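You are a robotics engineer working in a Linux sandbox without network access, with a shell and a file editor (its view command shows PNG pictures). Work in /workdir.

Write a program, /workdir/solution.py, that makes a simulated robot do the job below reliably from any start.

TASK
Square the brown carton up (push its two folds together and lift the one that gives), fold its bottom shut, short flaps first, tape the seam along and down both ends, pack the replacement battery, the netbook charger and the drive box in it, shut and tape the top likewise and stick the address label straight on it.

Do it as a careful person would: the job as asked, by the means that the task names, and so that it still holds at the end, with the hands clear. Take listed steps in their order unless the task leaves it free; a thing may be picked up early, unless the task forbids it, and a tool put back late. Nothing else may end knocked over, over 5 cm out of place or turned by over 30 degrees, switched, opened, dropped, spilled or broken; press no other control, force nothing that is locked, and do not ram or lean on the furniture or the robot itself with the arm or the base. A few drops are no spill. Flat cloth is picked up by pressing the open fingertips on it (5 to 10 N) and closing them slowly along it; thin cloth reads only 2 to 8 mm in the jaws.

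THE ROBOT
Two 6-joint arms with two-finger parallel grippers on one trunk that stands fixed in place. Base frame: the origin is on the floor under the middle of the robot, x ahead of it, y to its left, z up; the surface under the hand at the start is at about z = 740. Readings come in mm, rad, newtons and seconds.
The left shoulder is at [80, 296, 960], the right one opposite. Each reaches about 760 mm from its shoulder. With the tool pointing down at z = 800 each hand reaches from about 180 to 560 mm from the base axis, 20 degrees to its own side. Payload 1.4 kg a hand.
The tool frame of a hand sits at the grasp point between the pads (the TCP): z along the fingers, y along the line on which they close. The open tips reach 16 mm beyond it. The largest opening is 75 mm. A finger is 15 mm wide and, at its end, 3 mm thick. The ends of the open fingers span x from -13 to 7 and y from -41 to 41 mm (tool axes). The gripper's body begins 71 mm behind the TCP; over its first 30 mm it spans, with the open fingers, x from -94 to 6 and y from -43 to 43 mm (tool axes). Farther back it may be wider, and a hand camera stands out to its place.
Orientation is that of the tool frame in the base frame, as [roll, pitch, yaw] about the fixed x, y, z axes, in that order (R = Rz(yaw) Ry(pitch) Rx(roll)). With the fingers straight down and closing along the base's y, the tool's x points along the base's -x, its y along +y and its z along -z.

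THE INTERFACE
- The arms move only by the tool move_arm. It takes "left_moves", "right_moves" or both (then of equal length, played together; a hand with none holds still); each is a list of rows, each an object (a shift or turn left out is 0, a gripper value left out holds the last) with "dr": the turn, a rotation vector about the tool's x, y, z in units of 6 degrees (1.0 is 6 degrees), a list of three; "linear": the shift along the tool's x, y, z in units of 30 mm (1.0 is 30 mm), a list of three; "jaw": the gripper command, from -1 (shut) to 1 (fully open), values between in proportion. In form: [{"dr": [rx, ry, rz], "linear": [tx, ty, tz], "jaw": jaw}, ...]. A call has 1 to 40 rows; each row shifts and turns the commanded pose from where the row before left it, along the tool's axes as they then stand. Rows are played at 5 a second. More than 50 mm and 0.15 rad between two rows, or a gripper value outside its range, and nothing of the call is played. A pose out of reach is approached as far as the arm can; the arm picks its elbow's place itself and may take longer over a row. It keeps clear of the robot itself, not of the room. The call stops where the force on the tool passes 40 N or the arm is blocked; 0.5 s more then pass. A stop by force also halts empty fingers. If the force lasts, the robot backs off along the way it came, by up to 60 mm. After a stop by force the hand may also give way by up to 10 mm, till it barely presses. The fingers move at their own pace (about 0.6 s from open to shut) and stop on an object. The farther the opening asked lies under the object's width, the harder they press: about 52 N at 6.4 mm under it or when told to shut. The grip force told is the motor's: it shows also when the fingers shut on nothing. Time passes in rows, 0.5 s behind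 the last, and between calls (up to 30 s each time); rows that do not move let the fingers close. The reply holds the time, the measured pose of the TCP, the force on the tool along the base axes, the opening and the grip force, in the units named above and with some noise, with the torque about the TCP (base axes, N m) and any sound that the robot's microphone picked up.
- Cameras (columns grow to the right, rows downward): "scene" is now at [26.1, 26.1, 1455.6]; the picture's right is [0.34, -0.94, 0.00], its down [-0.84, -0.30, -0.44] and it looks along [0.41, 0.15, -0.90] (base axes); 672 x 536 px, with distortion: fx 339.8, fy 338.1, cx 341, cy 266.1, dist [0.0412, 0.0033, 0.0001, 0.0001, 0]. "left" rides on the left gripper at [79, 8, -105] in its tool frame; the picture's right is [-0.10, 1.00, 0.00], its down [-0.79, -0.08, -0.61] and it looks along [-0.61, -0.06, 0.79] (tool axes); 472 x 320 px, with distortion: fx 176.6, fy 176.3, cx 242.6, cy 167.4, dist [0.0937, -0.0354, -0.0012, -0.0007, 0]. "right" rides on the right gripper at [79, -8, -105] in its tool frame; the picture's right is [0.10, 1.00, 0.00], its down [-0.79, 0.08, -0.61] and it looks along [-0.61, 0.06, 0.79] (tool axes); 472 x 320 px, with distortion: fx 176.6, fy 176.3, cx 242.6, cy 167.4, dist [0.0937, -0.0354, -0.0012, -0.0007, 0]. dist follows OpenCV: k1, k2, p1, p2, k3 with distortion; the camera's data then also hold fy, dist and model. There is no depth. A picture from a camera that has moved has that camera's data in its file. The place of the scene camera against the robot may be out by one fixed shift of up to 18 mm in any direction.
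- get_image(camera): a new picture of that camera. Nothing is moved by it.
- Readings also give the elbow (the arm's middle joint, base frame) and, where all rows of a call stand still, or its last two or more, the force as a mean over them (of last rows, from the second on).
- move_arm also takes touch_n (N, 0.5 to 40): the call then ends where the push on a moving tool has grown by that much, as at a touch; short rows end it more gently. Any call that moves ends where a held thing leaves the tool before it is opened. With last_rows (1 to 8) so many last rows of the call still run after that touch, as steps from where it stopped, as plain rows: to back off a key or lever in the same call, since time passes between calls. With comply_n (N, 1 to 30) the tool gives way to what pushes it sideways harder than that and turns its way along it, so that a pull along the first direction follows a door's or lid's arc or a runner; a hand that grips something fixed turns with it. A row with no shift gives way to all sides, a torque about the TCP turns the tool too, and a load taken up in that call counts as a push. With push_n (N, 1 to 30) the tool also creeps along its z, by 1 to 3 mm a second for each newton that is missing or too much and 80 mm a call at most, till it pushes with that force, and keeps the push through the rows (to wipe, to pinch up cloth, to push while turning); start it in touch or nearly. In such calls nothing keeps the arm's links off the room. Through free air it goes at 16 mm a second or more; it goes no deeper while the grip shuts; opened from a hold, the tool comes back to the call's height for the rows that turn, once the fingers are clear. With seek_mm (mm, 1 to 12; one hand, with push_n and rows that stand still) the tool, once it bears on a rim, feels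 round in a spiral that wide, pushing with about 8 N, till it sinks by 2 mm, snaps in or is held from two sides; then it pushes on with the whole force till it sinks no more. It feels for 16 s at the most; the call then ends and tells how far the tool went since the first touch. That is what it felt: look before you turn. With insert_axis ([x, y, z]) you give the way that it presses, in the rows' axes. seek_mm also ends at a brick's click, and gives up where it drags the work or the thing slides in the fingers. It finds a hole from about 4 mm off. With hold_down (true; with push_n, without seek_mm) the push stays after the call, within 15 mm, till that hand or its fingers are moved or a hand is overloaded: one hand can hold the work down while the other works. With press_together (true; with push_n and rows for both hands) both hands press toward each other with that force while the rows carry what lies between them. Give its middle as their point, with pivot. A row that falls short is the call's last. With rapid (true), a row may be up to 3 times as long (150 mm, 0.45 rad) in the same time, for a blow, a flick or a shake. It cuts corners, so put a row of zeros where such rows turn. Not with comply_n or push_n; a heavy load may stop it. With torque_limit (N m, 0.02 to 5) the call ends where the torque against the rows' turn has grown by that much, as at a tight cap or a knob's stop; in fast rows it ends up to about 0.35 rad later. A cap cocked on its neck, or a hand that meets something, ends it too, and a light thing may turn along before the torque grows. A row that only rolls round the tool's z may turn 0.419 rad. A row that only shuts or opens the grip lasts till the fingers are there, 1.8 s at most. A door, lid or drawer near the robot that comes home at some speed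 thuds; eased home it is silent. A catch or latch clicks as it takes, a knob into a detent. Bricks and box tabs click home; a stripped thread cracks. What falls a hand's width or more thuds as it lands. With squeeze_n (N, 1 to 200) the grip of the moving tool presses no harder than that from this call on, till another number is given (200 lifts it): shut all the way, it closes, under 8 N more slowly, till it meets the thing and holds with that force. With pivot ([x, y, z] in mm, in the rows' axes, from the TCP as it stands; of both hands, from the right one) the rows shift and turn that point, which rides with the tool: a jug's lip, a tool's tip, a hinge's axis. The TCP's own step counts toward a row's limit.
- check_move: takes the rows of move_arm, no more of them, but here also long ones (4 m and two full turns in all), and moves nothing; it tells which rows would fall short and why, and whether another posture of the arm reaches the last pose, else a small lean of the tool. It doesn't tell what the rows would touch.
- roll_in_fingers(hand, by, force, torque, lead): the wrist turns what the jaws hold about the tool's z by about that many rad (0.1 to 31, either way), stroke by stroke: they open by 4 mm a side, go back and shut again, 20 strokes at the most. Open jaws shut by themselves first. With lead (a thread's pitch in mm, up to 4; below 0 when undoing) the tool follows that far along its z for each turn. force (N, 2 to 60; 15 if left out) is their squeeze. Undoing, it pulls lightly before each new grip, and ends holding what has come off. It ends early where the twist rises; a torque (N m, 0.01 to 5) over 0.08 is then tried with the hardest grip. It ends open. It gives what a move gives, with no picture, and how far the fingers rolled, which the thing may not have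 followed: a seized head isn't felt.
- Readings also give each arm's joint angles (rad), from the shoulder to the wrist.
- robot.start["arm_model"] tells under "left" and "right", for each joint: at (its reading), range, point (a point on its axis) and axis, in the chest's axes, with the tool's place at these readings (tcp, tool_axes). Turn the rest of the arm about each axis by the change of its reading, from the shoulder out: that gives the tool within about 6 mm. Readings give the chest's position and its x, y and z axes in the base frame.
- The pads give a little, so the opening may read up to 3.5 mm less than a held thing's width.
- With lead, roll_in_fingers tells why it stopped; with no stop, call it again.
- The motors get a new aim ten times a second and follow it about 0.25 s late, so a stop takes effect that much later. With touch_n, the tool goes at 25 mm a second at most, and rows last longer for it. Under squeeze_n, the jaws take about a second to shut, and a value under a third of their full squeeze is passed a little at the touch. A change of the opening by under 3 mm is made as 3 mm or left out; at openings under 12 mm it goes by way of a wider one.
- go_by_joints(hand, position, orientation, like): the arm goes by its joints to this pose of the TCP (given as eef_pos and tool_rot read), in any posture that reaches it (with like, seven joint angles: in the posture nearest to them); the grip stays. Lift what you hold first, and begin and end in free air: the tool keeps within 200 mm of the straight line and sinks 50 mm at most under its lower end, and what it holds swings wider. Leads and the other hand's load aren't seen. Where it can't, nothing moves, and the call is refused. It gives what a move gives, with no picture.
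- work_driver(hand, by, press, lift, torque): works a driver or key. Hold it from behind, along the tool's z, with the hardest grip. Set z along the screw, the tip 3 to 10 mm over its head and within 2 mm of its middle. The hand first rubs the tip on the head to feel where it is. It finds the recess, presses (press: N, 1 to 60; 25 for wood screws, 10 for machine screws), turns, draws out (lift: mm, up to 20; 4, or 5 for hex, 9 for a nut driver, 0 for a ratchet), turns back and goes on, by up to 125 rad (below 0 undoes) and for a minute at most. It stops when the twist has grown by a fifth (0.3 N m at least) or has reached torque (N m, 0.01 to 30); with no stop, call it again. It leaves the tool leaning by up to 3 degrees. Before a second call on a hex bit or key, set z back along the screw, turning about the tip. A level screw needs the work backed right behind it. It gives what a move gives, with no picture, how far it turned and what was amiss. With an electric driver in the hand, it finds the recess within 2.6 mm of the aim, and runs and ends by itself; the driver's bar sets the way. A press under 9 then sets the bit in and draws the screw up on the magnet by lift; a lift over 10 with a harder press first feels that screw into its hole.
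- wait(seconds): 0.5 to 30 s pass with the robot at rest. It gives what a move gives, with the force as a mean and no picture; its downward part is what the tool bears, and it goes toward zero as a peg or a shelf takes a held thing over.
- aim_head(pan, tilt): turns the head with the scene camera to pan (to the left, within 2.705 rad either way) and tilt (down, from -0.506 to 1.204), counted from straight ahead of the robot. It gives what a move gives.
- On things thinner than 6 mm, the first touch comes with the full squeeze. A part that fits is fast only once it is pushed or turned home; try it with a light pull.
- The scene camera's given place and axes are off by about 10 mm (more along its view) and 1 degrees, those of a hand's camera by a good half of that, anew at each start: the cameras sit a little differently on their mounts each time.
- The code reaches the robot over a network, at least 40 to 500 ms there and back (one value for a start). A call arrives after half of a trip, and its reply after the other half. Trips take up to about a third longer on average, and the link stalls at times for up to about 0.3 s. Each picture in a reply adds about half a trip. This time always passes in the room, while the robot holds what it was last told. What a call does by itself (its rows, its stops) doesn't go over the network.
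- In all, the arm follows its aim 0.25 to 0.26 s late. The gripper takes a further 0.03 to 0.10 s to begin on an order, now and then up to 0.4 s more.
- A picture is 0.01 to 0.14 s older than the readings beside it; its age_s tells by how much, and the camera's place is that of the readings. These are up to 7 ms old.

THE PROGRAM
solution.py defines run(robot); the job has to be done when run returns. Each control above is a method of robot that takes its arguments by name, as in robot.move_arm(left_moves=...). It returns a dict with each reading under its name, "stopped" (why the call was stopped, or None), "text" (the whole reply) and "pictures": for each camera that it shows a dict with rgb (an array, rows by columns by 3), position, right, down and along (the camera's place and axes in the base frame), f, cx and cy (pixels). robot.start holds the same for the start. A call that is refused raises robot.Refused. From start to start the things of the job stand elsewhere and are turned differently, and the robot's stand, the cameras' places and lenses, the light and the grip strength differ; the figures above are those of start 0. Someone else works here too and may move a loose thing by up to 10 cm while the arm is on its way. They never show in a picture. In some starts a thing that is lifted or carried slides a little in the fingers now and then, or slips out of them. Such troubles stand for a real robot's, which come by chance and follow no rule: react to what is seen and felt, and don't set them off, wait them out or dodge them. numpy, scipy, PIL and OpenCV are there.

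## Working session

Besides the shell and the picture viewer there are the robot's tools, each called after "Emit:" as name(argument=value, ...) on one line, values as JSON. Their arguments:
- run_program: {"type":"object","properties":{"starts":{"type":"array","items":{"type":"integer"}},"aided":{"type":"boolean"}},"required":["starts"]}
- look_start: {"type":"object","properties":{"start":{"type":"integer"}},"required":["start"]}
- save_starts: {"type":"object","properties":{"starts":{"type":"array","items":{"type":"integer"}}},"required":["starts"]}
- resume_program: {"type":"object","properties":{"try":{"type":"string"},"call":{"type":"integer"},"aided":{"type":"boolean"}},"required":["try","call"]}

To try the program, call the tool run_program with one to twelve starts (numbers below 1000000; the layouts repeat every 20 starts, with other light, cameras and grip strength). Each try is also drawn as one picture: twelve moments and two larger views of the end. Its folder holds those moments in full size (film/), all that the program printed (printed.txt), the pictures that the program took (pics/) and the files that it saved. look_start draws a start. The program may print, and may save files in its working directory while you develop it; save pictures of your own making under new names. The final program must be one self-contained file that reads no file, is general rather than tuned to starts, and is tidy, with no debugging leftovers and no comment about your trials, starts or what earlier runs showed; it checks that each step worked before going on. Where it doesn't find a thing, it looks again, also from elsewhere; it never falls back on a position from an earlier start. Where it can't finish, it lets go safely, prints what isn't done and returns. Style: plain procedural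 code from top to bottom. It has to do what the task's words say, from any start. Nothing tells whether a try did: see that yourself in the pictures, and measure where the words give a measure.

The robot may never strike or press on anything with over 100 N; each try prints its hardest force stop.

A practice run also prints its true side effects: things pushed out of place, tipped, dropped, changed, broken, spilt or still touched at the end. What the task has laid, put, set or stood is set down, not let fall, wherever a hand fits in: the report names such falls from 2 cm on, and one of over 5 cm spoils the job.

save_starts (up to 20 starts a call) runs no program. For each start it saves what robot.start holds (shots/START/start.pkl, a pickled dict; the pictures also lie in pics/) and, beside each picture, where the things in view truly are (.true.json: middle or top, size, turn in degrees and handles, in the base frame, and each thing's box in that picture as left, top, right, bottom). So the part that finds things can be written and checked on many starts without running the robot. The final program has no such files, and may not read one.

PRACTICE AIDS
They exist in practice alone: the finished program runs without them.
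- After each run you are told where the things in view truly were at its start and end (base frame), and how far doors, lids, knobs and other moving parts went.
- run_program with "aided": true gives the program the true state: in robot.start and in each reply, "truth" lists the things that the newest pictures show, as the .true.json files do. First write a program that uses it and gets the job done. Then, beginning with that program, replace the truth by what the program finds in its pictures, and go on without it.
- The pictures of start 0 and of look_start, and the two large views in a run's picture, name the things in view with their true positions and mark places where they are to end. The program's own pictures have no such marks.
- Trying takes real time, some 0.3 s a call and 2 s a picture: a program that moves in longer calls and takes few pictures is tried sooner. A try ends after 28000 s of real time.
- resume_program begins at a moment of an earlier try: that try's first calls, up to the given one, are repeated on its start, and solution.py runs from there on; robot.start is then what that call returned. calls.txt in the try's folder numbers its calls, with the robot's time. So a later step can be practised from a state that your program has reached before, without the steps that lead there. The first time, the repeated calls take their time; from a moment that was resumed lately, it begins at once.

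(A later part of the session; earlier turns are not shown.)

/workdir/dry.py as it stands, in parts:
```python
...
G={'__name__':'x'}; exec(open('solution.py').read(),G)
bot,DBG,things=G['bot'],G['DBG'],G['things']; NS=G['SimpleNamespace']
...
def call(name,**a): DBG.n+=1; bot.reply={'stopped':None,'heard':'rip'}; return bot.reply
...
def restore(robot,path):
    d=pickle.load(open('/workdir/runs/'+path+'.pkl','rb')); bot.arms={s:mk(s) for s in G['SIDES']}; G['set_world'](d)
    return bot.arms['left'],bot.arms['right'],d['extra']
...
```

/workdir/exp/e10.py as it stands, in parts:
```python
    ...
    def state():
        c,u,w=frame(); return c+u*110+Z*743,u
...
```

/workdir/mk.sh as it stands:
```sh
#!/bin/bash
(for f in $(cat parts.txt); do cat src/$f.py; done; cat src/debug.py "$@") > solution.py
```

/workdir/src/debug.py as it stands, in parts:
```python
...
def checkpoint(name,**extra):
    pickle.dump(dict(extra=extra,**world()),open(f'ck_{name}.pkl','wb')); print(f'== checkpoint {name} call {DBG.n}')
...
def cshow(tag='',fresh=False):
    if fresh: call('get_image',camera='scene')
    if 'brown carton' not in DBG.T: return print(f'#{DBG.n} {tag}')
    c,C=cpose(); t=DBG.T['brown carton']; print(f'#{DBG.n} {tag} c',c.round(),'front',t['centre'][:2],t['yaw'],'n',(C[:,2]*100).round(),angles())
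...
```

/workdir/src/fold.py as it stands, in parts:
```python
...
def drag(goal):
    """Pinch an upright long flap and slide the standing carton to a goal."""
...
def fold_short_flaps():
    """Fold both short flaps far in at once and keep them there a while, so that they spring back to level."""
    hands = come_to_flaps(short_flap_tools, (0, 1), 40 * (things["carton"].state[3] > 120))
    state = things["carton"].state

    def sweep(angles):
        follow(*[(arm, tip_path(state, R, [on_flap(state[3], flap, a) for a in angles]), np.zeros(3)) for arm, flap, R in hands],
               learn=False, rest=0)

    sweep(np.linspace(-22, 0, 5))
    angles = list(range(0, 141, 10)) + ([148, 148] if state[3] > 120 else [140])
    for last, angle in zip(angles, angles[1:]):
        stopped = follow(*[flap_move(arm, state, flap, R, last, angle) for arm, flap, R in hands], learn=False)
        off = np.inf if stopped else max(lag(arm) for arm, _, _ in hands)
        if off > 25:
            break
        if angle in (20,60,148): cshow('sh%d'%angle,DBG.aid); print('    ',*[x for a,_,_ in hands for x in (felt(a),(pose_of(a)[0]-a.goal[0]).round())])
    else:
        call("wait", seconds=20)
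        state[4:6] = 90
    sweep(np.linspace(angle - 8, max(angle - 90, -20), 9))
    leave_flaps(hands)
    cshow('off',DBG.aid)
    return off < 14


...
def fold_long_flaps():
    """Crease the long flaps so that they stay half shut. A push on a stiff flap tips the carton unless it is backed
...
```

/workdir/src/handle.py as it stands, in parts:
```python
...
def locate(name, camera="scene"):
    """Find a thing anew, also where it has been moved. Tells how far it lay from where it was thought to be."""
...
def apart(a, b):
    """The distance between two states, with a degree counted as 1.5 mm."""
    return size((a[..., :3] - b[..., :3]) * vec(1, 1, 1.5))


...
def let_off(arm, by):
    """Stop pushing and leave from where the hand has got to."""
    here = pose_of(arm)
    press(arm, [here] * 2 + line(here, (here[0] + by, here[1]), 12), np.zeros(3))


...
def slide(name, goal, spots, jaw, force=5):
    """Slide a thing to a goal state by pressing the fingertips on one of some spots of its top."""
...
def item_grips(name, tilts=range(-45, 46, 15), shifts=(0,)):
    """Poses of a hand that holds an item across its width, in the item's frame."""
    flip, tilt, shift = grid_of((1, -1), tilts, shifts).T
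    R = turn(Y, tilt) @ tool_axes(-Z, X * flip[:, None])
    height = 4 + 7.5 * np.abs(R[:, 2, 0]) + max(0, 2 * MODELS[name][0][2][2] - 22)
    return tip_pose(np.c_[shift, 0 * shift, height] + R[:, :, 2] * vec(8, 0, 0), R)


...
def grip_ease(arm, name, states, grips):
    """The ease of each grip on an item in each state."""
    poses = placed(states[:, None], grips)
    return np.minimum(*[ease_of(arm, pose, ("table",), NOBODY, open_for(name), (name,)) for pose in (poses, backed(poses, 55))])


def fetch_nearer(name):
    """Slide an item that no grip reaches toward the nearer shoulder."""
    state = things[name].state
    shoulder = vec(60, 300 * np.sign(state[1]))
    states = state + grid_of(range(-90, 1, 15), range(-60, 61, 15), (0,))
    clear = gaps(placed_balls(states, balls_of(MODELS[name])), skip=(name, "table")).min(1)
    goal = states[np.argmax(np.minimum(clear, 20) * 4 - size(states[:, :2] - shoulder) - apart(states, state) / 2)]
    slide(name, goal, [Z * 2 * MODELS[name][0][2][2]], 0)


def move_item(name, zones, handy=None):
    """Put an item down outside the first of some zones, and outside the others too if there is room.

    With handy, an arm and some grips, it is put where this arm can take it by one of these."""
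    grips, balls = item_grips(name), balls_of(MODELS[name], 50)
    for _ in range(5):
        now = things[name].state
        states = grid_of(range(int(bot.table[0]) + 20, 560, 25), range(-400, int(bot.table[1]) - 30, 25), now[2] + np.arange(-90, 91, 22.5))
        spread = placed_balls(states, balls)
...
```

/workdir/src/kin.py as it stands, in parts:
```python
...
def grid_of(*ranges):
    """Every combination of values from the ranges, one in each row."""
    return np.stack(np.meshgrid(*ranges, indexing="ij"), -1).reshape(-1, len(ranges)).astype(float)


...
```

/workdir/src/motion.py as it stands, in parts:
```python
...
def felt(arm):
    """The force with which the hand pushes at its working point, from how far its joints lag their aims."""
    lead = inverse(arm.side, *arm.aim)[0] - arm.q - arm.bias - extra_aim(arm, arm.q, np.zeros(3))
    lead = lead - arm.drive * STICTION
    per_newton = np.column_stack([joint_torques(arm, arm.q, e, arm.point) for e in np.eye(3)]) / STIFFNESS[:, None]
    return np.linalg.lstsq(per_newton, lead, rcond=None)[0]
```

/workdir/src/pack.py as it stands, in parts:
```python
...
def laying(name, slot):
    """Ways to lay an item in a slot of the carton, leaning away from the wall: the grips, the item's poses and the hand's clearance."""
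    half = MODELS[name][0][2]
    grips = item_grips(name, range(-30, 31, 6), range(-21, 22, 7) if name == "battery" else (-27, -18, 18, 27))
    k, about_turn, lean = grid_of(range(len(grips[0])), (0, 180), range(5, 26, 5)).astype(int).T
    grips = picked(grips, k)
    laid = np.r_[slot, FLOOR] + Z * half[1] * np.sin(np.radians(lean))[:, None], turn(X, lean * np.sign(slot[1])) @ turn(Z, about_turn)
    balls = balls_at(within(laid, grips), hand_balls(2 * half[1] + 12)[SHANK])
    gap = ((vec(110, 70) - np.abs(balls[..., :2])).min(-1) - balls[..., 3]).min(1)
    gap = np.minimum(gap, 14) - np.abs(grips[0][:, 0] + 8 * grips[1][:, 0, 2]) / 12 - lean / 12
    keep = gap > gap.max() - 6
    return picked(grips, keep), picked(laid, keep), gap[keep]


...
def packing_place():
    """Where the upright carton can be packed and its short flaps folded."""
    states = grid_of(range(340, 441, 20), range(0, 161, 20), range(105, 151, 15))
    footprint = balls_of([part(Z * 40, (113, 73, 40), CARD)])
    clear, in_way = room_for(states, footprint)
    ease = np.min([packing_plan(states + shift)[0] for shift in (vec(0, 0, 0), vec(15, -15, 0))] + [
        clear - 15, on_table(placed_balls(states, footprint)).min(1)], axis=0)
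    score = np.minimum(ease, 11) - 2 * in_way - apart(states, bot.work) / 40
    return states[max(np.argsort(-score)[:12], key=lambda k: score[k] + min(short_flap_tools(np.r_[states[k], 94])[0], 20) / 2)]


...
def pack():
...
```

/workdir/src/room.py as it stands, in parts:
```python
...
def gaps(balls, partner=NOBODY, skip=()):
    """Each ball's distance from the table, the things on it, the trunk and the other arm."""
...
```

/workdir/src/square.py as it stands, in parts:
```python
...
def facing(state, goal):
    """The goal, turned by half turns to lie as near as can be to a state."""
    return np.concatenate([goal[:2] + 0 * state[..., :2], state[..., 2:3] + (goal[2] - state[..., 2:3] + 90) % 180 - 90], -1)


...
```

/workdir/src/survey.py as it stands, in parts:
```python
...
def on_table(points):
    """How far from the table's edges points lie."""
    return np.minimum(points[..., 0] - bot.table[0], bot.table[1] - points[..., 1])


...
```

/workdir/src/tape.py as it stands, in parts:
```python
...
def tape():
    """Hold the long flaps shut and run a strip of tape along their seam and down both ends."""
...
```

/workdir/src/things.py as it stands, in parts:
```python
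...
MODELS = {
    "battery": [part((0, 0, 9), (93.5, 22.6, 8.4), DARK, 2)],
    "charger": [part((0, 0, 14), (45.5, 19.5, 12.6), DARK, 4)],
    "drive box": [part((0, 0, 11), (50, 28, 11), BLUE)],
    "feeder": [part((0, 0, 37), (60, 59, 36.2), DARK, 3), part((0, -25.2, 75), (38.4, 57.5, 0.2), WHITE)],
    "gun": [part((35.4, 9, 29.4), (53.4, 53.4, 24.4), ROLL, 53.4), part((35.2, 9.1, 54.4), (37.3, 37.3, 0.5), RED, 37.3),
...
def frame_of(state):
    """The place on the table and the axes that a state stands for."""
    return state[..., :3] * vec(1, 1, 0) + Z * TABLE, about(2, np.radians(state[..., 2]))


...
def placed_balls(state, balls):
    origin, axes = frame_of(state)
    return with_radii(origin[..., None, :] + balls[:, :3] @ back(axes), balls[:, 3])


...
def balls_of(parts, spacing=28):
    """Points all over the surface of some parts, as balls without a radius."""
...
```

```bash
cd /workdir; cat src/tape.py src/tip.py
```

```text
# ---------------------------------------------------------------- taping
# The tape is laid along +x of the standing carton's frame: up the first end wall, over the top and down the last.

ROLLER = vec(141, -50.3, 29)        # its middle, in the gun's frame
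UP_THE_FIRST_END = [(-140, -50, 78, 0, 0), (-134, -50, 78, 0, 0), (-126, -50, 78, 1, 0), (-125, -50, 78, 6, 0), (-125, -32, 76, 6, 1),
                    (-125, -13, 74, 5, 1), (-126, -11, 73, 0, 1), (-126, 18, 72, 0, 0), (-102, 19, 70, 0, 0), (-97, 13, 70, 0, -1),
                    (-95, 12, 69, 1, -6), (-85, 12, 68, 1, -11), (-55, 12, 65, 1, -11)]
DOWN_THE_LAST_END = [(-20, 12, 60, 1, -11), (20, 12, 54, 1, -11), (60, 12, 49, 1, -11), (85, 12, 45, 1, -10), (98, 12, 44, 1, -6),
                     (100, 13, 43, 0, -1), (112, 17, 42, 0, 0), (130, 12, 42, 0, 0), (129, -14, 42, 0, 0), (125, -17, 42, -1, 0),
                     (125, -19, 42, -5, 0), (125, -38, 43, -5, -1), (125, -58, 44, -5, -1), (125, -58, 58, -2, -1),
                     (135, -58, 72, 0, -1), (160, -40, 72, 0, 0)]


def gun_grip(lean, camera_side, x):
    """A hand's pose on the gun's handle, in the gun's frame."""
    return vec(x, -18, 29), tool_axes(turn(-Y, lean) @ -Z, X * camera_side)


TURNING_GRIP = gun_grip(0, -1, -52)


def rolling(grip, roller, elevation):
    """The hand that holds the gun with its roller at a place and its handle raised by an angle."""
    axes = turn(-Y, elevation) @ axes_of(-X, Z, Y)
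    return roller + axes @ (grip[0] - ROLLER), axes @ grip[1]


def tape_poses(grip, top):
    """The hand at the turning points of a run of tape."""
    return [rolling(grip, vec(x, 0, top + z), elevation) for x, z, elevation in (
        (-138, -50, 78), (-125, -50, 78), (-125, 12, 72), (-55, 12, 65), (30, 12, 53), (100, 12, 44), (125, 12, 43), (125, -58, 44), (135, -58, 72))]


def with_gun(grip):
    return imagined(bot.arms["right"], holds=held_balls(MODELS["gun"], grip, 40), jaw=22)


def holder(state, top, grip, first):
    """The ease and the pose of the left hand that holds the carton down for the first or the second half of the run."""
    if first:
        tilt, camera_side, along = grid_of(range(25, 56, 10), (1, -1), (50, 70)).T
        poses = tip_pose(np.c_[along, 0 * along, top + 0 * along], turn(Y, tilt) @ tool_axes(-Z, X * camera_side[:, None]))
    else:
        R = tools((20, 35, 50, 62), 30, 45)
        poses = tip_pose(np.repeat([vec(x, -54, top) for x in (-60, -20, 20, 60)], len(R), 0), np.tile(R, (4, 1, 1)))
    arm, stages = with_gun(grip), tape_poses(grip, top)
    partner = body(arm, joints_for(arm, *placed(state, stacked(stages[:4] if first else stages[4:])))[0]).reshape(-1, 4)
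    ease = np.minimum(*[ease_of(bot.arms["left"], placed(state, raised(poses, z)), (), partner, 40 * first, ITEMS + ("carton", "gun")) for z in (0, 50)])
    ease = np.minimum(ease, box_gap(balls_at(poses, HAND), part(Z * top / 2, (113, 73, top / 2), CARD)).min(1) + 5)
    k = np.argmax(np.minimum(ease, 25) - tilt_of(poses[1]) / 10)
    return ease[k], (poses[0][k], poses[1][k])


def work_place():
    """Where the long flaps are best folded and taped, and the grip on the gun for it."""
    states = grid_of(range(380, 501, 15), range(-200, 141, 20), range(140, 181, 5))
    clear, in_way = room_for(states, balls_of([part(Z * 40, (113, 73, 40), CARD)]))
    grips = [gun_grip(lean, 1, -38) for lean in (0, 10, 20)]
    ease = np.array([least_ease(with_gun(grip), states, tape_poses(grip, 164) + tape_poses(grip, 97), 22, (), ("gun",)) for grip in grips])
    score = np.minimum(np.minimum(ease.max(0), clear - 5), 20) - in_way / 2 - np.abs(states[:, 2] - 150) / 12
    options = []
    for k in np.argsort(-score)[:24]:
        grip = grips[ease[:, k].argmax()]
        held = min(holder(states[k], 164, grip, first)[0] for first in (True, False))
        options.append((score[k] + min(held, 20), states[k], grip,ease[:,k],clear[k],held))
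    print('work',*[max(options, key=lambda option: option[0])[i] for i in (1,3,4,5)])
    return max(options, key=lambda option: option[0])[1:3]


def lifting_ease(states, grip):
    poses = placed(states, grip)
    return np.minimum(*[ease_of(bot.arms["right"], pose, ("table",), NOBODY, 50, ITEMS + ("gun", "carton")) for pose in (poses, backed(poses, 55))])


def ready_place():
    """Where the gun is laid, turned to the left, so that the hand can take it the way it needs for taping."""
    home = things["gun"].state
    states = home + grid_of(range(-120, 61, 15), range(-60, 61, 15), range(20, 111, 10))
    balls = placed_balls(states, balls_of(MODELS["gun"], 40))
    work = part(vec(*bot.work[:2], TABLE), (150, 120, 99), CARD, 1, turn(Z, bot.work[2]))
    ease = np.min([lifting_ease(states, bot.grip), lifting_ease(states, TURNING_GRIP), box_gap(balls, work).min(1),
                   gaps(balls, skip=ITEMS + ("gun", "carton", "table")).min(1), on_table(balls).min(1) + 40,
                   balls[..., 1].min(1) - home[1] + 230], axis=0)
    k=np.argmax(np.minimum(ease, 20) - apart(states, home) / 30); print('ready',home,states[k],ease[k],lifting_ease(home[None],TURNING_GRIP))
    return states[np.argmax(np.minimum(ease, 20) - apart(states, home) / 30)]


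def take_gun(grip):
    left, right = bot.arms.values()
    park(left)
    if not any(take(right, "gun", grip, 50, 21.5, 200, (4.5, vec(20, 0, 29))) for _ in range(4)):
        raise Trouble("the tape gun could not be gripped")
    go(right, *raised(right.goal, 40), step=8)


def put_gun(grip, goal):
    right = bot.arms["right"]
    travel(right, raised(placed(goal, grip), 40))
    pose = placed(goal, grip_seen(right, "gun", grip, ("right",)))
    go(right, *raised(pose, 20), step=8)
    set_down(right, pose, 50)
    new_thing("gun", *goal)
    go(right, *backed(pose, 55), step=10)
    locate("gun", "right"); tshow('gun')


def turn_gun(goal):
    clear(placed_balls(goal, balls_of(MODELS["gun"])))
    take_gun(TURNING_GRIP)
    put_gun(TURNING_GRIP, goal)


def roll(state, top, grip, stops, off):
    """Take the roller through stops: its place along the seam and over the top, the handle's rise, and its push along and up.

    off is by how much the roller has been found to run beside its command; it is kept up to date, and so is the carton's place."""
    right = bot.arms["right"]
    for last, stop in zip(stops, stops[1:]):
        (origin, axes), push = frame_of(state), vec(stop[3], 0, stop[4])
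        steps = np.linspace(last[:3], stop[:3], int(size((vec(*stop) - last)[:3] * vec(1, 1, 2)) / 5) + 3)[1:]
        path = [placed(state, rolling(grip, vec(x, 0, top + z) - off, elevation)) for x, z, elevation in steps]
        stopped = follow((right, path, axes @ push), learn=False, rest=2)
        p, R = pose_of(right)
        error = (p + R @ right.point - origin) @ axes - vec(stop[0], 0, top + stop[1])
        cshow('',DBG.aid); print('      ',stop,'err',error.round(),'off',off.round(),'f',(felt(right)@axes).round())
        if stopped or size(error) > 22:
            raise Trouble("the tape gun ran off its way")
        off += 0.5 * error * (np.abs(push) < 3)
        state[:2] += axes[:2, 0] * error[0] * 0.5 * (abs(push[0]) >= 3)


def tape():
    """Hold the long flaps shut and run a strip of tape along their seam and down both ends."""
    left, right = bot.arms.values()
    carton = things["carton"]
    carton.state[2] = facing(bot.work, carton.state)[2]
    ready, state, top, grip = things["gun"].state, carton.state[:3].copy(), carton.state[3] + 3, bot.grip
    first, second = (placed(state, holder(state, top, grip, first)[1]) for first in (True, False))
    take_gun(grip)
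    travel(right, placed(state, rolling(grip, vec(-150, 0, top + 25), 75)))
    left.jaw = 50
    reach(left, raised(first, 58))
    still_there("carton")
    left.jaw = 30
    follow((left, line(left.goal, first, 6) + [first] * 2, -Z * 17), ramp=50, learn=False)
    carton.state[6:8] = 90
    settle(right)
    grip = grip_seen(right, "gun", grip, ("right", "left", "scene")); heldshow()
    right.point = (ROLLER - grip[0]) @ grip[1]
    go(right, *placed(state, rolling(grip, vec(-140, 0, top + UP_THE_FIRST_END[0][1]), UP_THE_FIRST_END[0][2])), step=8)
    settle(right)
    off = np.zeros(3)
    roll(state, top, grip, UP_THE_FIRST_END, off)
    snap('left','t1')
    let_off(left, Z * 45 + frame_of(state)[1][:, 0] * 30)
    left.jaw = 0
    reach(left, raised(second, 30))
    press(left, line(left.goal, second, 6) + [second] * 2, -Z * 15); brief(left); checkpoint('i',grip=grip,off=off,state=state)
    roll(state, top, grip, UP_THE_FIRST_END[-1:] + DOWN_THE_LAST_END, off)
    right.point = TIP
    let_off(left, Z * 50)
    park(left)
    new_thing("carton", *state, model=taped(top - 3))
    put_gun(grip, ready)
    locate("carton")

# ---------------------------------------------------------------- tipping the carton on its side
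# It tips toward +y of its frame. One hand pushes high up; the other first blocks its foot and then lets it down its fingers.


def tipped(angle, y, z):
    """A point of the carton, measured from the edge on which it turns, when it has tipped by an angle."""
    return Y * HALF[1] + turn(-X, angle) @ vec(0, y, z)


def pushing(angle):
    return tipped(angle, -2 * HALF[1] - 3, 142)


def catching(angle):
    return tipped(angle, np.interp(angle, [0, 18, 24, 36, 50], [6, 6, 11, 22, 4]), np.interp(angle, [18, 34, 50], [24, 120, 134]))


def tipped_carton(angle):
    return [part(tipped(angle, -HALF[1], 82), (113, 73, 82), CARD, axes=turn(-X, angle))]


def tipping_arms(state):
    """The arm that pushes and the one that catches."""
    return list(bot.arms.values())[::-1 if frame_of(state)[1][1, 1] > 0 else 1]


def tipping_tools(state):
    pusher, catcher = tipping_arms(state)
    pushes = [(tipped_carton(angle), pushing(angle)) for angle in (0, 18, 42, 42, 42)]
    catches = [(tipped_carton(angle), point) for angle, point in (
        (0, catching(0)), (18, catching(18)), (40, catching(50)), (0, catching(85)), (0, catching(85) + Y * 55))]
    return best_pair(ranked_tools(pusher, state, pushes, Y - Z), ranked_tools(catcher, state, catches, -Y - Z * 0.7, tools((45, 52, 60), 15)))


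def tipping_space():
    return balls_of([part((0, 82, 30), (113, 155, 30), CARD), part((0, 290, 15), (45, 55, 15), CARD)], 40)


def on_its_side(state):
    return state[..., :3] + frame_of(state)[1][..., 1] * (HALF[1] + FLAP + HALF[2])


def tipping_place(now):
    """A state near the carton's from which it can be tipped, and then taken by its flap."""
    states = now[:3] + np.vstack([grid_of(range(-160, 41, 20), range(-180, 181, 20), np.arange(-30, 31, 10) + half) for half in (0, 180)])
    cost = apart(states, facing(states, now)) / 25 + 4 * (apart(states, facing(states, now)) > 1)
    clear, in_way = room_for(states, tipping_space())
    ease = np.min([clear - 8, room_for((states + facing(states, now)) / 2, balls_of([part(Z * 30, (113, 73, 30), CARD)], 60))[0],
                   on_table(placed_balls(states, balls_of([part(Y * 82, (113, 155, 1), CARD)], 400))).min(1) - 8], axis=0)
    states, cost, ease, in_way = (a[ease > 0] for a in (states, cost, ease, in_way))
    fork = [least_ease(arm, on_its_side(states), fork_poses(side, 94)[::3], 58) for arm in bot.arms.values() for side in (1, -1)]
    score = np.minimum(np.minimum(ease, np.max(fork, axis=0) - 5), 15) - cost - 1.5 * in_way
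    best = np.argsort(-score)[:14]
    k=best[np.argmax([score[k] + min(tipping_tools(states[k])[0], 14) for k in best])]; print('tipping',states[k],'score %.0f way %d tools %.0f'%(score[k],in_way[k],tipping_tools(states[k])[0]))
    return states[best[np.argmax([score[k] + min(tipping_tools(states[k])[0], 14) for k in best])]]


def tip_over():
    """Slide the upturned carton to where there is room, and lay it on its side."""
    carton = things["carton"]
    for trial in range(5):
        state = tipping_place(carton.state)
        goal = facing(carton.state, state)
        if apart(goal, carton.state) > 1 and trial < 3:
            clear(np.vstack([swept(carton.state, goal, (113, 73, 30)), placed_balls(state, tipping_space())]))
            trailing = 25 * unit(carton.state[:2] - goal[:2] + 1e-6) @ frame_of(goal)[1][:2, :2]
            slide("carton", goal, [vec(*trailing, 164)], 75, 4)
            continue
        state = facing(state, carton.state)
        clear(placed_balls(state, tipping_space()))
        hands = list(zip(tipping_arms(state), tipping_tools(state)[1], (pushing, catching)))
        for (arm, R, point), off in zip(hands, (-22, 22)):
            arm.jaw = 0
            reach(arm, placed(state, tip_pose(point(0) + Y * off, R)))
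        if still_there("carton"):
            break
    else:
        raise Trouble("the carton does not stay in its place")
    (pusher, pusher_R, _), (catcher, catcher_R, _) = hands
    checkpoint('t'); print([(R[:,2].round(1),R[:,0].round(1)) for _,R,_ in hands])
    go(catcher, *tip_path(state, catcher_R, [catching(0)])[0], step=6)
    go(pusher, *tip_path(state, pusher_R, [pushing(0) - Y * 5])[0], step=6)
    settle(pusher, catcher)
    for a, b in ((0, 18), (18, 34), (34, 43)):
        angles = np.arange(a, b, 1.5) + 1.5
        follow((pusher, tip_path(state, pusher_R, map(pushing, angles))),
               (catcher, tip_path(state, catcher_R, map(catching, np.interp(angles, [0, 30, 40], [0, 30, 50])))), learn=False)
        cshow('tip%d'%b,DBG.aid); brief(pusher); brief(catcher)
    follow((catcher, tip_path(state, catcher_R, map(catching, np.arange(52, 86, 2.5)))), learn=False)
    cshow('low',DBG.aid); brief(catcher)
    follow((catcher, tip_path(state, catcher_R, [catching(85) * vec(1, 1, 0) + vec(0, y, 6) for y in range(4, 61, 4)])), learn=False)
    cshow('out',DBG.aid); brief(catcher)
    new_thing("carton", *on_its_side(state), 94, 0, 0, 0, 0, 0, model=lying)
    follow(*[(arm, line(arm.goal, raised(backed(arm.goal, 30), 30))) for arm in (pusher, catcher)])
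    locate("carton")
```

```bash
cd /workdir; python - <<'E'
def sub(f,a,b):
    s=open(f).read(); assert a in s,(f,a); open(f,'w').write(s.replace(a,b))
sub('src/pack.py','gap.max() - 6','gap.max() - 4')
sub('src/fold.py','([148, 148] if state[3] > 120 else [140])','[148 if state[3] > 120 else 143] * 2')
sub('src/fold.py','''        call("wait", seconds=20)
        state[4:6] = 90''','''        call("wait", seconds=30)
        state[4:6] = 90''')
sub('src/fold.py','if angle in (20,60,148)','if angle in (143,148)')
sub('src/fold.py','return off < 14','return off < 18')
sub('src/tape.py',"cshow('',DBG.aid); print('      ',stop,'err',error.round(),'off',off.round(),'f',(felt(right)@axes).round())","print('  ',stop[:2],error.round(),(felt(right)@axes).round())")
E
cat > exp/f8.py <<'E'
def run(robot):
    L,R,_=restore(robot,'060_start33/ck_l'); DBG.aid=True
    drag(packing_place()); pack(); locate('carton'); cshow('packed',True); checkpoint('m')
    assert fold_short_flaps(); locate('carton'); cshow('short',True); checkpoint('n')
    assert fold_long_flaps(); locate('carton'); cshow('long',True); checkpoint('o')
    tape(); cshow('taped',True); checkpoint('p')
E
./mk.sh exp/f8.py; export OMP_NUM_THREADS=1 OPENBLAS_NUM_THREADS=1; python dry.py 2>&1 | tail -20
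```

```text
drag [392.3  47.6 180. ] [400. 160. 105.] left -1.0 1.0 0.0 0.0 132 12
move battery 11 left [371. 331. 168.] [355. 325. 191.] 0.0
take battery left 44.2
pack battery [ -0. -37.] left [np.float64(12.0), np.float64(-53.0), np.float64(-14.0), np.float64(-338.0)]
Traceback (most recent call last):
  File "/workdir/dry.py", line 34, in <module>
    DBG.dry=1; t=time.time(); G['run'](None); print('dry end, calls',DBG.n,'cpu %.0f'%(time.time()-t))
                              ~~~~~~~~^^^^^^
  File "<string>", line 2108, in run
  File "<string>", line 2052, in pack
  File "<string>", line 2052, in <genexpr>
  File "<string>", line 2021, in pack_item
  File "<string>", line 1200, in move_item
x.Trouble: the battery could not be moved
```

```bash
cd /workdir; cat > tmp/q.py <<'E'
import sys
sys.argv=['x']
src=open('dry.py').read().split("DBG.dry=1")[0]; exec(src); globals().update(G); restore(None,'060_start33/ck_l')
print({n:t.state[:3] for n,t in things.items()}, bot.table, bot.work)
ys=range(-40,201,20)
for yaw in (90,105,120,135,150):
    print('yaw',yaw,list(ys))
    for x in range(320,441,20):
        S=np.array([(x,y,yaw) for y in ys],float)
        print(x,G['packing_plan'](S)[0].round().astype(int))
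E
export OMP_NUM_THREADS=1 OPENBLAS_NUM_THREADS=1; time python tmp/q.py
```

```text
{'leaflet': array([704.1, 122.6, -91.3]), 'feeder': array([ 535. , -179.8,  -98. ]), 'carton': array([392.3,  47.6, 180. ]), 'battery': array([371.3, 330.6, 168. ]), 'drive box': array([532.7, 248.1, -27.4]), 'charger': array([550.5, 348.4, 110.8]), 'gun': array([ 439.8, -390. ,   43.9])} (np.float64(210.0), np.float64(425.0)) [425.  20. 170.]
yaw 90 [-40, -20, 0, 20, 40, 60, 80, 100, 120, 140, 160, 180, 200]
320 [-72 -69 -66 -62 -58 -53 -48   4  10  12  12  12  12]
340 [-69 -66 -63 -59 -55 -50 -45   6  12  12  12  12  12]
360 [-66 -63 -60 -56 -52 -47   3   8  12  12  12  12  12]
380 [-64 -61 -58 -54 -50 -45   2  11  12  12  12  12  12]
400 [-62 -59 -56 -53 -49 -44   4  12  12  12  12  12  12]
420 [-60 -57 -54 -51 -46   2  10  12  12  12  12  12  12]
440 [-61 -55 -52 -49 -44   4  12  12  12  12  12  12  12]
yaw 105 [-40, -20, 0, 20, 40, 60, 80, 100, 120, 140, 160, 180, 200]
320 [-96 -93 -90 -87 -84 -80 -75 -69 -63 -57 -50   3  12]
340 [-93 -90 -87 -84 -80 -76 -72 -67 -61 -55 -48   4  11]
360 [-90 -87 -84 -81 -77 -73 -69 -64 -59 -53 -47   5  12]
380 [-87 -84 -81 -78 -75 -71 -67 -62 -57 -51 -46   6  12]
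400 [-84 -82 -79 -75 -72 -68 -65 -60 -55 -50 -45   6  12]
420 [-82 -79 -76 -73 -70 -66 -62 -58 -54 -49 -44   8  12]
440 [-80 -77 -74 -71 -68 -64 -61 -57 -53 -48 -44   5  12]
yaw 120 [-40, -20, 0, 20, 40, 60, 80, 100, 120, 140, 160, 180, 200]
320 [-121 -118 -115 -112 -109 -105 -101  -96  -91  -85  -78  -71  -63]
340 [-117 -115 -112 -109 -105 -101  -97  -93  -88  -82  -76  -69  -62]
360 [-114 -111 -108 -105 -102  -98  -94  -90  -85  -80  -74  -68  -61]
380 [-111 -108 -105 -102  -99  -95  -91  -87  -83  -78  -73  -67  -61]
400 [-108 -105 -103  -99  -96  -93  -89  -85  -81  -76  -72  -66  -60]
420 [-105 -103 -100  -97  -94  -90  -87  -83  -79  -74  -70  -65  -60]
440 [-103 -100  -98  -95  -91  -88  -85  -81  -77  -73  -69  -64  -59]
yaw 135 [-40, -20, 0, 20, 40, 60, 80, 100, 120, 140, 160, 180, 200]
320 [-116 -119 -123 -127 -131 -132 -128 -123 -118 -113 -107  -99  -92]
340 [-119 -123 -126 -130 -132 -128 -124 -119 -114 -109 -104  -98  -90]
360 [-123 -126 -130 -131 -128 -124 -120 -115 -111 -106 -101  -96  -89]
380 [-126 -129 -131 -128 -124 -120 -116 -112 -108 -104  -99  -94  -88]
400 [-128 -130 -127 -124 -121 -117 -114 -110 -106 -101  -97  -92  -87]
420 [-130 -127 -124 -121 -118 -115 -111 -107 -103  -99  -95  -90  -85]
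440 [-127 -125 -122 -119 -115 -112 -109 -105 -101  -97  -93  -89  -84]
yaw 150 [-40, -20, 0, 20, 40, 60, 80, 100, 120, 140, 160, 180, 200]
320 [ -92  -94  -97 -101 -104 -108 -113 -118 -124 -130 -135 -128 -121]
340 [ -95  -98 -101 -104 -108 -112 -116 -121 -127 -134 -132 -126 -119]
360 [ -98 -101 -104 -107 -111 -115 -119 -124 -130 -134 -129 -123 -116]
380 [-101 -104 -107 -110 -114 -117 -122 -127 -136 -131 -125 -120 -114]
400 [-104 -106 -109 -113 -116 -120 -124 -129 -132 -127 -122 -117 -112]
420 [-106 -109 -112 -115 -119 -123 -127 -131 -129 -125 -120 -115 -110]
440 [-109 -111 -114 -117 -121 -125 -129 -131 -126 -122 -118 -113 -109]
real	0m5.849s
user	0m5.784s
sys	0m0.045s
```

```bash
cd /workdir; sed -i 's/ys=range(-40,201,20)/ys=range(-100,141,20)/; s/(90,105,120,135,150)/(15,30,45,60,75)/; s/range(320,441,20)/range(300,461,40)/' tmp/q.py; cat >> tmp/q.py <<'E'
for yaw in (45,60,75,90):
    print('short',yaw,[[round(G['short_flap_tools'](np.array([x,y,yaw,94.]))[0]) for y in (-40,0,40,80)] for x in (340,400)])
exec(open('layouts.py').read(),G); G['glob']=glob
for k in range(20):
    if G['layout'](k): print(k,*[(n[:3],*things[n].state[:3].round().astype(int).tolist()) for n in G['ITEMS']+('feeder',)],np.round(bot.table))
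E
export OMP_NUM_THREADS=1 OPENBLAS_NUM_THREADS=1; time python tmp/q.py; cat layouts.py
```

```text
{'leaflet': array([704.1, 122.6, -91.3]), 'feeder': array([ 535. , -179.8,  -98. ]), 'carton': array([392.3,  47.6, 180. ]), 'battery': array([371.3, 330.6, 168. ]), 'drive box': array([532.7, 248.1, -27.4]), 'charger': array([550.5, 348.4, 110.8]), 'gun': array([ 439.8, -390. ,   43.9])} (np.float64(210.0), np.float64(425.0)) [425.  20. 170.]
yaw 15 [-100, -80, -60, -40, -20, 0, 20, 40, 60, 80, 100, 120, 140]
300 [-61   1   8  10  12  12  12  12  12  12  12  12  10]
340 [-75 -58   3  10  12  12  12  12  12  11   8 -45 -50]
380 [-73 -72 -59   4  10  12  12   8 -42 -46 -49 -54 -58]
420 [-89 -75 -69 -61   5   8 -43 -46 -50 -53 -56 -60 -64]
460 [-107  -93  -79  -66  -65  -50  -50  -53  -55  -58  -61  -64  -68]
yaw 30 [-100, -80, -60, -40, -20, 0, 20, 40, 60, 80, 100, 120, 140]
300 [-60 -43   8  12  12  12  12  12  12  12  12  12  12]
340 [-70 -65 -62 -47   7  12  12  12  12  12  12  12  12]
380 [-87 -76 -67 -66 -53   5   9  12  12  12  12  12  12]
420 [-107  -93  -79  -76  -72  -57    2    9   10   12   12   12    9]
460 [-127 -113 -100  -87  -75  -74  -73  -54    6   10   12    8  -44]
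yaw 45 [-100, -80, -60, -40, -20, 0, 20, 40, 60, 80, 100, 120, 140]
300 [-64 -53   4  12  12  12  12  12  12  12  12  12  12]
340 [-68 -66 -60   1   8  10  12  12  12  12  12  12  12]
380 [-84 -70 -71 -63 -41   8   8  12  12  12  12  12  12]
420 [-103  -92  -81  -72  -71  -64  -58  -49    4    8   12   12   12]
460 [-129 -116 -103  -92  -84  -76  -69  -67  -64  -54    3    8   10]
yaw 60 [-100, -80, -60, -40, -20, 0, 20, 40, 60, 80, 100, 120, 140]
300 [ 6 10 10 12 12 12 12 12 12 12 12 12 12]
340 [-73 -55   2   7   9  11  12  12  12  12  12  12  12]
380 [-75 -75 -72 -60 -53   3   7  12  12  12  12  12  12]
420 [-100  -89  -79  -77  -67  -66  -62  -44    8    8    8   12   12]
460 [-126 -116 -106  -97  -87  -75  -70  -71  -60  -51    0    3    9]
yaw 75 [-100, -80, -60, -40, -20, 0, 20, 40, 60, 80, 100, 120, 140]
300 [-60 -57 -55 -51 -47 -42   8  12  12  12  12  12  12]
340 [-55 -52 -49 -45   2  10  12  12  12  12  12  12  12]
380 [-65 -51 -42   5  10  10  12  12  12  12  12  12  12]
420 [-79 -69 -69 -71 -58 -52   3   7   8   8  12  12  12]
460 [-107  -98  -89  -80  -73  -74  -75  -69  -60  -56  -52    0    9]
short 45 [[12, 12, 11, 11], [15, 15, 14, 15]]
short 60 [[28, 27, 23, 18], [19, 19, 20, 19]]
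short 75 [[30, 30, 30, 30], [30, 30, 30, 29]]
short 90 [[30, 30, 30, 30], [30, 30, 30, 30]]
0 ('bat', 202, 329, 90) ('cha', 503, 134, 122) ('dri', 345, 398, 164) ('fee', 635, -98, -101) [205. 465.]
1 ('bat', 598, 373, 123) ('cha', 404, 330, 131) ('dri', 479, 215, -7) ('fee', 745, -127, -70) [205. 459.]
2 ('bat', 328, 271, 146) ('cha', 258, 148, 159) ('dri', 490, 159, 112) ('fee', 537, -212, -72) [205. 350.]
4 ('bat', 292, 263, 38) ('cha', 306, 119, 59) ('dri', 485, 124, 160) ('fee', 610, -247, -94) [205. 334.]
5 ('bat', 388, 357, 150) ('cha', 253, 173, 108) ('dri', 563, 191, 71) ('fee', 569, -165, -105) [205. 375.]
6 ('bat', 512, 214, 33) ('cha', 636, -62, 162) ('dri', 589, 69, 74) ('fee', 644, -317, -111) [213. 277.]
9 ('bat', 463, 289, 60) ('cha', 324, 167, 27) ('dri', 514, -50, 77) ('fee', 644, -286, -80) [205. 327.]
11 ('bat', 400, 261, 96) ('cha', 453, 53, 150) ('dri', 544, 186, 164) ('fee', 685, -305, -96) [206. 266.]
12 ('bat', 250, 351, 177) ('cha', 340, 243, 72) ('dri', 505, 84, 94) ('fee', 550, -128, -106) [205. 493.]
13 ('bat', 376, 325, 168) ('cha', 504, 45, 109) ('dri', 523, 207, -5) ('fee', 538, -187, -98) [205. 374.]
17 ('bat', 331, 227, 168) ('cha', 537, -113, 102) ('dri', 543, 176, 152) ('fee', 632, -240, -90) [205. 332.]
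"""layouts as perceived in earlier runs"""
def layout(s):
    things.clear()
    for r in sorted(glob.glob('/workdir/runs/*_start*/ck_survey.pkl'))[::-1]:
        if int(r.split('start')[1].split('/')[0])%20==s:
            d=pickle.load(open(r,'rb')); bot.table=d['bot']['table']
            for n,t in d['things'].items(): new_thing(n,*t['state'])
            return True
    if not os.path.exists(f'/workdir/tmp/ba{s}.pkl'): return False
    for n,st in pickle.load(open(f'/workdir/tmp/ba{s}.pkl','rb'))['states'].items(): new_thing(n.replace('flat ',''),*st)
    bot.table=(max(205,things['leaflet'].state[0]-600),things['leaflet'].state[1]+260); return True
def top_view(extra=(),label=''):
    k=.3; im=np.full((int(750*k),int(1150*k),3),255,np.uint8); px=lambda p:np.int32(np.round(np.c_[(500-p[:,1])*k,(850-p[:,0])*k]))
    cv2.polylines(im,[px(np.array([[bot.table[0],-700],[bot.table[0],bot.table[1]],[900,bot.table[1]]]))],0,(150,150,150)); cv2.polylines(im,[px(np.array([[160,-425],[160,425]]))],0,(0,0,0))
    for parts,col in [(parts_of(t),{'carton':(30,100,160),'gun':(0,0,255),'feeder':(0,140,0)}.get(n,(0,0,0))) for n,t in things.items()]+list(extra):
        for p in parts: cv2.polylines(im,[cv2.convexHull(px(balls_of([p])))],1,col,1)
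    cv2.putText(im,label,(2,im.shape[0]-3),0,.38,(0,0,200)); return im
real	0m9.761s
user	0m9.486s
sys	0m0.224s
```

```bash
cd /workdir; python - <<'E'
def sub(f,a,b):
    s=open(f).read(); assert a in s,(f,a); open(f,'w').write(s.replace(a,b))
sub('src/pack.py','grid_of(range(340, 441, 20), range(0, 161, 20), range(105, 151, 15))','grid_of(range(320, 401, 20), range(0, 121, 20), range(45, 91, 15))')
sub('src/pack.py','apart(states, bot.work) / 40','apart(states, facing(states, bot.work)) / 40')
s=open('src/handle.py').read(); a=s.index('def fetch_nearer'); b=s.index('def move_item')
s=s[:a]+'''def fetch_nearer(name):
    """Slide an item that no grip reaches to where one does."""
    now, balls = things[name].state, balls_of(MODELS[name])
    states = now + grid_of(range(-135, 76, 15), range(-75, 76, 15), (0,))
    ease = np.min([np.max([grip_ease(arm, name, states, item_grips(name)).max(1) for arm in bot.arms.values()], axis=0),
                   on_table(placed_balls(states, balls)).min(1) + 20] + [
                   gaps(placed_balls(on_way, balls), skip=(name, "table")).min(1) + 5 for on_way in (states, (states + now) / 2)], axis=0)
    slide(name, states[np.argmax(np.minimum(ease, 20) - apart(states, now) / 20)], [Z * 2 * MODELS[name][0][2][2]], 0)


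'''+s[b:]
open('src/handle.py','w').write(s)
E
./mk.sh exp/f8.py; export OMP_NUM_THREADS=1 OPENBLAS_NUM_THREADS=1; python dry.py 2>&1 | grep -v '^   (' | tail -20
```

```text
take drive box left 55.0
pack drive box [ 53. -23.] left [np.float64(12.0), np.float64(-80.0), np.float64(12.0), np.float64(-398.0)]
take drive box left 55.0
   true in carton [-258.8   50.3   11. ] 152.0 0
tools 22 [ 5.  0. -9.] [-9.  0. -5.] [-5.  0. -9.] [ 9. -0. -5.]
     [ 2.2  3.9 -3.4] [ 0. -0.  0.] [-2.2 -3.9 -3.4] [0. 0. 0.]
     [ 2.2  3.9 -3.4] [ 0. -0.  0.] [-2.2 -3.9 -3.4] [0. 0. 0.]
drag [360.  40. 240.] [425.  20. 170.] left -1.0 1.0 10.0 0.0 112 10
tools 29 [ 0.  7. -7.] [ 9. -4. -4.] [-0. -7. -7.] [10. -0.  0.]
     [-1.2 -6.7 -1.8] [-0.  0.  0.] [ 1.2  6.7 -1.1] [0. 0. 0.]
     [-1.1 -6.1 -4.2] [-0.  0.  0.] [ 1.1  6.1 -1. ] [0. 0. 0.]
     [ 1.2  6.7 -1.8] [0. 0. 0.] [-1.2 -6.7 -3. ] [-0.  0.  0.]
     [ 1.1  6.1 -4.2] [0. 0. 0.] [-1.1 -6.1 -2.8] [-0.  0.  0.]
     [ 0.8  4.2 -6.1] [-0.  0.  0.] [-0.7 -4.2 -1.9] [-0.  0.  0.]
     [-0.6 -3.7 -2.5] [-0.  0.  0.] [ 0.7  3.7 -0.4] [0. 0. 0.]
     [-0.6 -3.3 -4.8] [-0.  0. -0.] [ 0.6  3.3 -0.3] [0. 0. 0.]
take gun right 21.5
   !! 718 ['press', 'let_off', 'tape'] ['l'] margin 36 trunk -7 arms 82 fixed 97 
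   !! 719 ['travel', 'reach', 'tape'] ['l'] margin 25 trunk -6 arms 23 fixed 93 
dry end, calls 744 cpu 8
```

```bash
cd /workdir; python - <<'E'
def sub(f,a,b):
    s=open(f).read(); assert a in s,(f,a); open(f,'w').write(s.replace(a,b))
sub('src/tape.py',"let_off(left, Z * 45 + frame_of(state)[1][:, 0] * 30)","let_off(left, Z * 45)")
E
./mk.sh exp/f8.py; export OMP_NUM_THREADS=1 OPENBLAS_NUM_THREADS=1; python dry.py 2>&1 | grep -v '^   [( ]' | tail -20
```

```text
drag [392.3  47.6 180. ] [360.  40. 240.] left -1.0 1.0 0.0 0.0 92 8
pack battery [-0. 37.] left [np.float64(12.0), np.float64(10.0), np.float64(12.0), np.float64(-372.0)]
take battery left 44.2
   true in carton [-250.6 -132.     9. ] 168.0 0
pack charger [-57. -18.] left [np.float64(19.0), np.float64(-116.0), np.float64(19.0), np.float64(-579.0)]
take charger left 38.0
   true in carton [-355.3   15.4   14. ] 110.0 0
pack drive box [ 53. -23.] left [np.float64(12.0), np.float64(-80.0), np.float64(-217.0), np.float64(-484.0)]
move drive box 11 left [533. 248. -27.] [530. 250. -72.] 0.0
take drive box left 55.0
pack drive box [ 53. -23.] left [np.float64(12.0), np.float64(-80.0), np.float64(12.0), np.float64(-398.0)]
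take drive box left 55.0
   true in carton [-258.8   50.3   11. ] 152.0 0
tools 22 [ 5.  0. -9.] [-9.  0. -5.] [-5.  0. -9.] [ 9. -0. -5.]
drag [360.  40. 240.] [425.  20. 170.] left -1.0 1.0 10.0 0.0 112 10
tools 29 [ 0.  7. -7.] [ 9. -4. -4.] [-0. -7. -7.] [10. -0.  0.]
take gun right 21.5
dry end, calls 744 cpu 8
```

Emit:
resume_program(try="060_start33", call=570, aided=true)

```text
start 33: the program crashed; ended at 1633 s after 195 calls; force stops 0; side effects: none; picture: runs/063_start33/film.png
truly, at the start (base frame, mm): brown carton middle [249.0, 105.0, 742.0], turned -74.0 degrees; replacement battery middle [371.0, 323.0, 749.0], turned 168.0 degrees; brown carton inside top [211.0, 94.0, 813.0], turned -74.0 degrees; netbook charger middle [498.0, 48.0, 754.0], turned 109.0 degrees; drive box middle [516.0, 206.0, 751.0], turned 175.0 degrees; address label middle [506.0, -178.0, 815.0], turned -98.0 degrees; brown carton back wall middle [287.0, -30.0, 751.0], turned to 178.0 degrees (shut 90.0, open 0.0); brown carton back bottom flap middle [209.0, -52.0, 751.0], turned to 0.0 degrees (shut 90.0, open 0.0); brown carton back top flap middle [366.0, -8.0, 751.0], turned to 0.0 degrees (shut 90.0, open 0.0); brown carton left top flap middle [313.0, 165.0, 748.0], turned to 0.0 degrees (shut 90.0, open 0.0); brown carton front bottom flap middle [171.0, 83.0, 742.0], turned to 0.0 degrees (shut 90.0, open 0.0); brown carton left wall middle [238.0, 143.0, 748.0], turned to 2.0 degrees (shut 90.0, open 0.0); brown carton front top flap middle [328.0, 127.0, 742.0], turned to 0.0 degrees (shut 90.0, open 0.0); brown carton left bottom flap middle [164.0, 122.0, 748.0], turned to 0.0 degrees (shut 90.0, open 0.0); label feeder middle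 [531.0, -182.0, 777.0], turned -98.0 degrees; red tape gun middle [460.0, -357.0, 769.0], turned 2.0 degrees
truly, at the end (base frame, mm): brown carton middle [295.0, 67.0, 787.0], turned 62.0 degrees; replacement battery middle [395.0, 13.0, 756.0], turned -115.0 degrees; brown carton inside top [358.0, 34.0, 748.0], turned 62.0 degrees; netbook charger middle [376.0, 77.0, 761.0], turned -114.0 degrees; drive box middle [330.0, -8.0, 767.0], turned 65.0 degrees; address label middle [506.0, -178.0, 815.0], turned -98.0 degrees; brown carton left top flap middle [322.0, -33.0, 839.0], turned to 74.8 degrees (shut 90.0, open 0.0); brown carton right top flap middle [395.0, 102.0, 834.0], turned to 82.1 degrees (shut 90.0, open 0.0); brown carton front top flap middle [294.0, 68.0, 869.0], turned to -1.4 degrees (shut 90.0, open 0.0); brown carton back top flap middle [422.0, 3.0, 869.0], turned to 1.7 degrees (shut 90.0, open 0.0); brown carton left wall middle [307.0, -64.0, 787.0], turned to 88.7 degrees (shut 90.0, open 0.0); brown carton right wall middle [411.0, 134.0, 787.0], turned to 88.7 degrees (shut 90.0, open 0.0); brown carton right bottom flap middle [395.0, 102.0, 745.0], turned to 89.8 degrees (shut 90.0, open 0.0); brown carton left bottom flap middle [323.0, -32.0, 745.0], turned to 89.8 degrees (shut 90.0, open 0.0); brown carton back wall middle [423.0, 3.0, 787.0], turned to 91.3 degrees (shut 90.0, open 0.0); brown carton front bottom flap middle [326.0, 51.0, 742.0], turned to 90.1 degrees (shut 90.0, open 0.0)
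truly, parts that move: brown carton back wall turns from 90 (shut) to 0 (open) degrees: 178 at the start, 91.3 to 178 on the way, 91.3 at the end; brown carton back bottom flap turns from 90 (shut) to 0 (open) degrees: 0 at the start, 0 to 90.3 on the way, 90.2 at the end; brown carton back top flap turns from 90 (shut) to 0 (open) degrees: 0 at the start, -5 to 6.8 on the way, 1.7 at the end; brown carton left top flap turns from 90 (shut) to 0 (open) degrees: 0 at the start, 0 to 125.3 on the way, 74.8 at the end; brown carton front bottom flap turns from 90 (shut) to 0 (open) degrees: 0 at the start, 0 to 90.3 on the way, 90.1 at the end; brown carton left wall turns from 90 (shut) to 0 (open) degrees: 2 at the start, 2 to 88.7 on the way, 88.7 at the end; brown carton front top flap turns from 90 (shut) to 0 (open) degrees: 0 at the start, -1.5 to 1.2 on the way, -1.4 at the end; brown carton left bottom flap turns from 90 (shut) to 0 (open) degrees: 0 at the start, 0 to 90 on the way, 89.8 at the end
.  35. 787.] front [295.0, 67.0] 62.0 n [ -0.  -0. 100.] bbf:90 fbf:90 lbf:89 lw:88 rbf:89
== checkpoint m call 738
tools 25 [ 5.  0. -9.] [-9.  0. -5.] [-5.  0. -9.] [ 9. -0. -5.]
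  [739] hardest press of base, trunk or arm so far: 35 N
  [740] hardest press of base, trunk or arm so far: 35 N
  [741] hardest press of base, trunk or arm so far: 35 N
  [742] hardest press of base, trunk or arm so far: 35 N
  [743] hardest press of base, trunk or arm so far: 35 N
   fit carton scene 0.75 [360.1  40.8 242.6  94.    1.3   0.7   0.4   0.5  -1.7]
  [745] hardest press of base, trunk or arm so far: 35 N
  [746] hardest press of base, trunk or arm so far: 35 N
  [747] hardest press of base, trunk or arm so far: 35 N
  [748] hardest press of base, trunk or arm so far: 35 N
  [749] hardest press of base, trunk or arm so far: 35 N
  [750] hardest press of base, trunk or arm so far: 35 N
  [751] hardest press of base, trunk or arm so far: 35 N
  [752] hardest press of base, trunk or arm so far: 35 N
  [753] hardest press of base, trunk or arm so far: 35 N
  [754] hardest press of base, trunk or arm so far: 35 N
  [755] hardest press of base, trunk or arm so far: 35 N
  [756] hardest press of base, trunk or arm so far: 35 N
  [757] hardest press of base, trunk or arm so far: 35 N
  [758] hardest press of base, trunk or arm so far: 35 N
  [759] hardest press of base, trunk or arm so far: 35 N
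  [760] hardest press of base, trunk or arm so far: 35 N
#761 sh143 c [359.  35. 787.] front [295.0, 67.0] 62.0 n [ -0.  -0. 100.] bbf:90 fbf:90 lbf:89 ltf:125 lw:88 rbf:89 rtf:138
     [ 1.7  4.3 -4. ] [-3. -5.  4.] [-4.1 -6.9 -3.6] [14. 16. 12.]
  [762] hardest press of base, trunk or arm so far: 35 N
  [762] STOP stopped in row 4 (right hand): the arm was blocked (hand on something outside); the commanded pose is now the measured one
  [763] hardest press of base, trunk or arm so far: 35 N
  [764] hardest press of base, trunk or arm so far: 35 N
#765 off c [359.  35. 787.] front [295.0, 67.0] 62.0 n [ -0.  -0. 100.] bbf:90 fbf:90 lbf:89 ltf:74 lw:88 rbf:89 rtf:82
Traceback (most recent call last):
  File "solution.py", line 2109, in run
    assert fold_short_flaps(); locate('carton'); cshow('short',True); checkpoint('n')
           ~~~~~~~~~~~~~~~~^^
AssertionError
```

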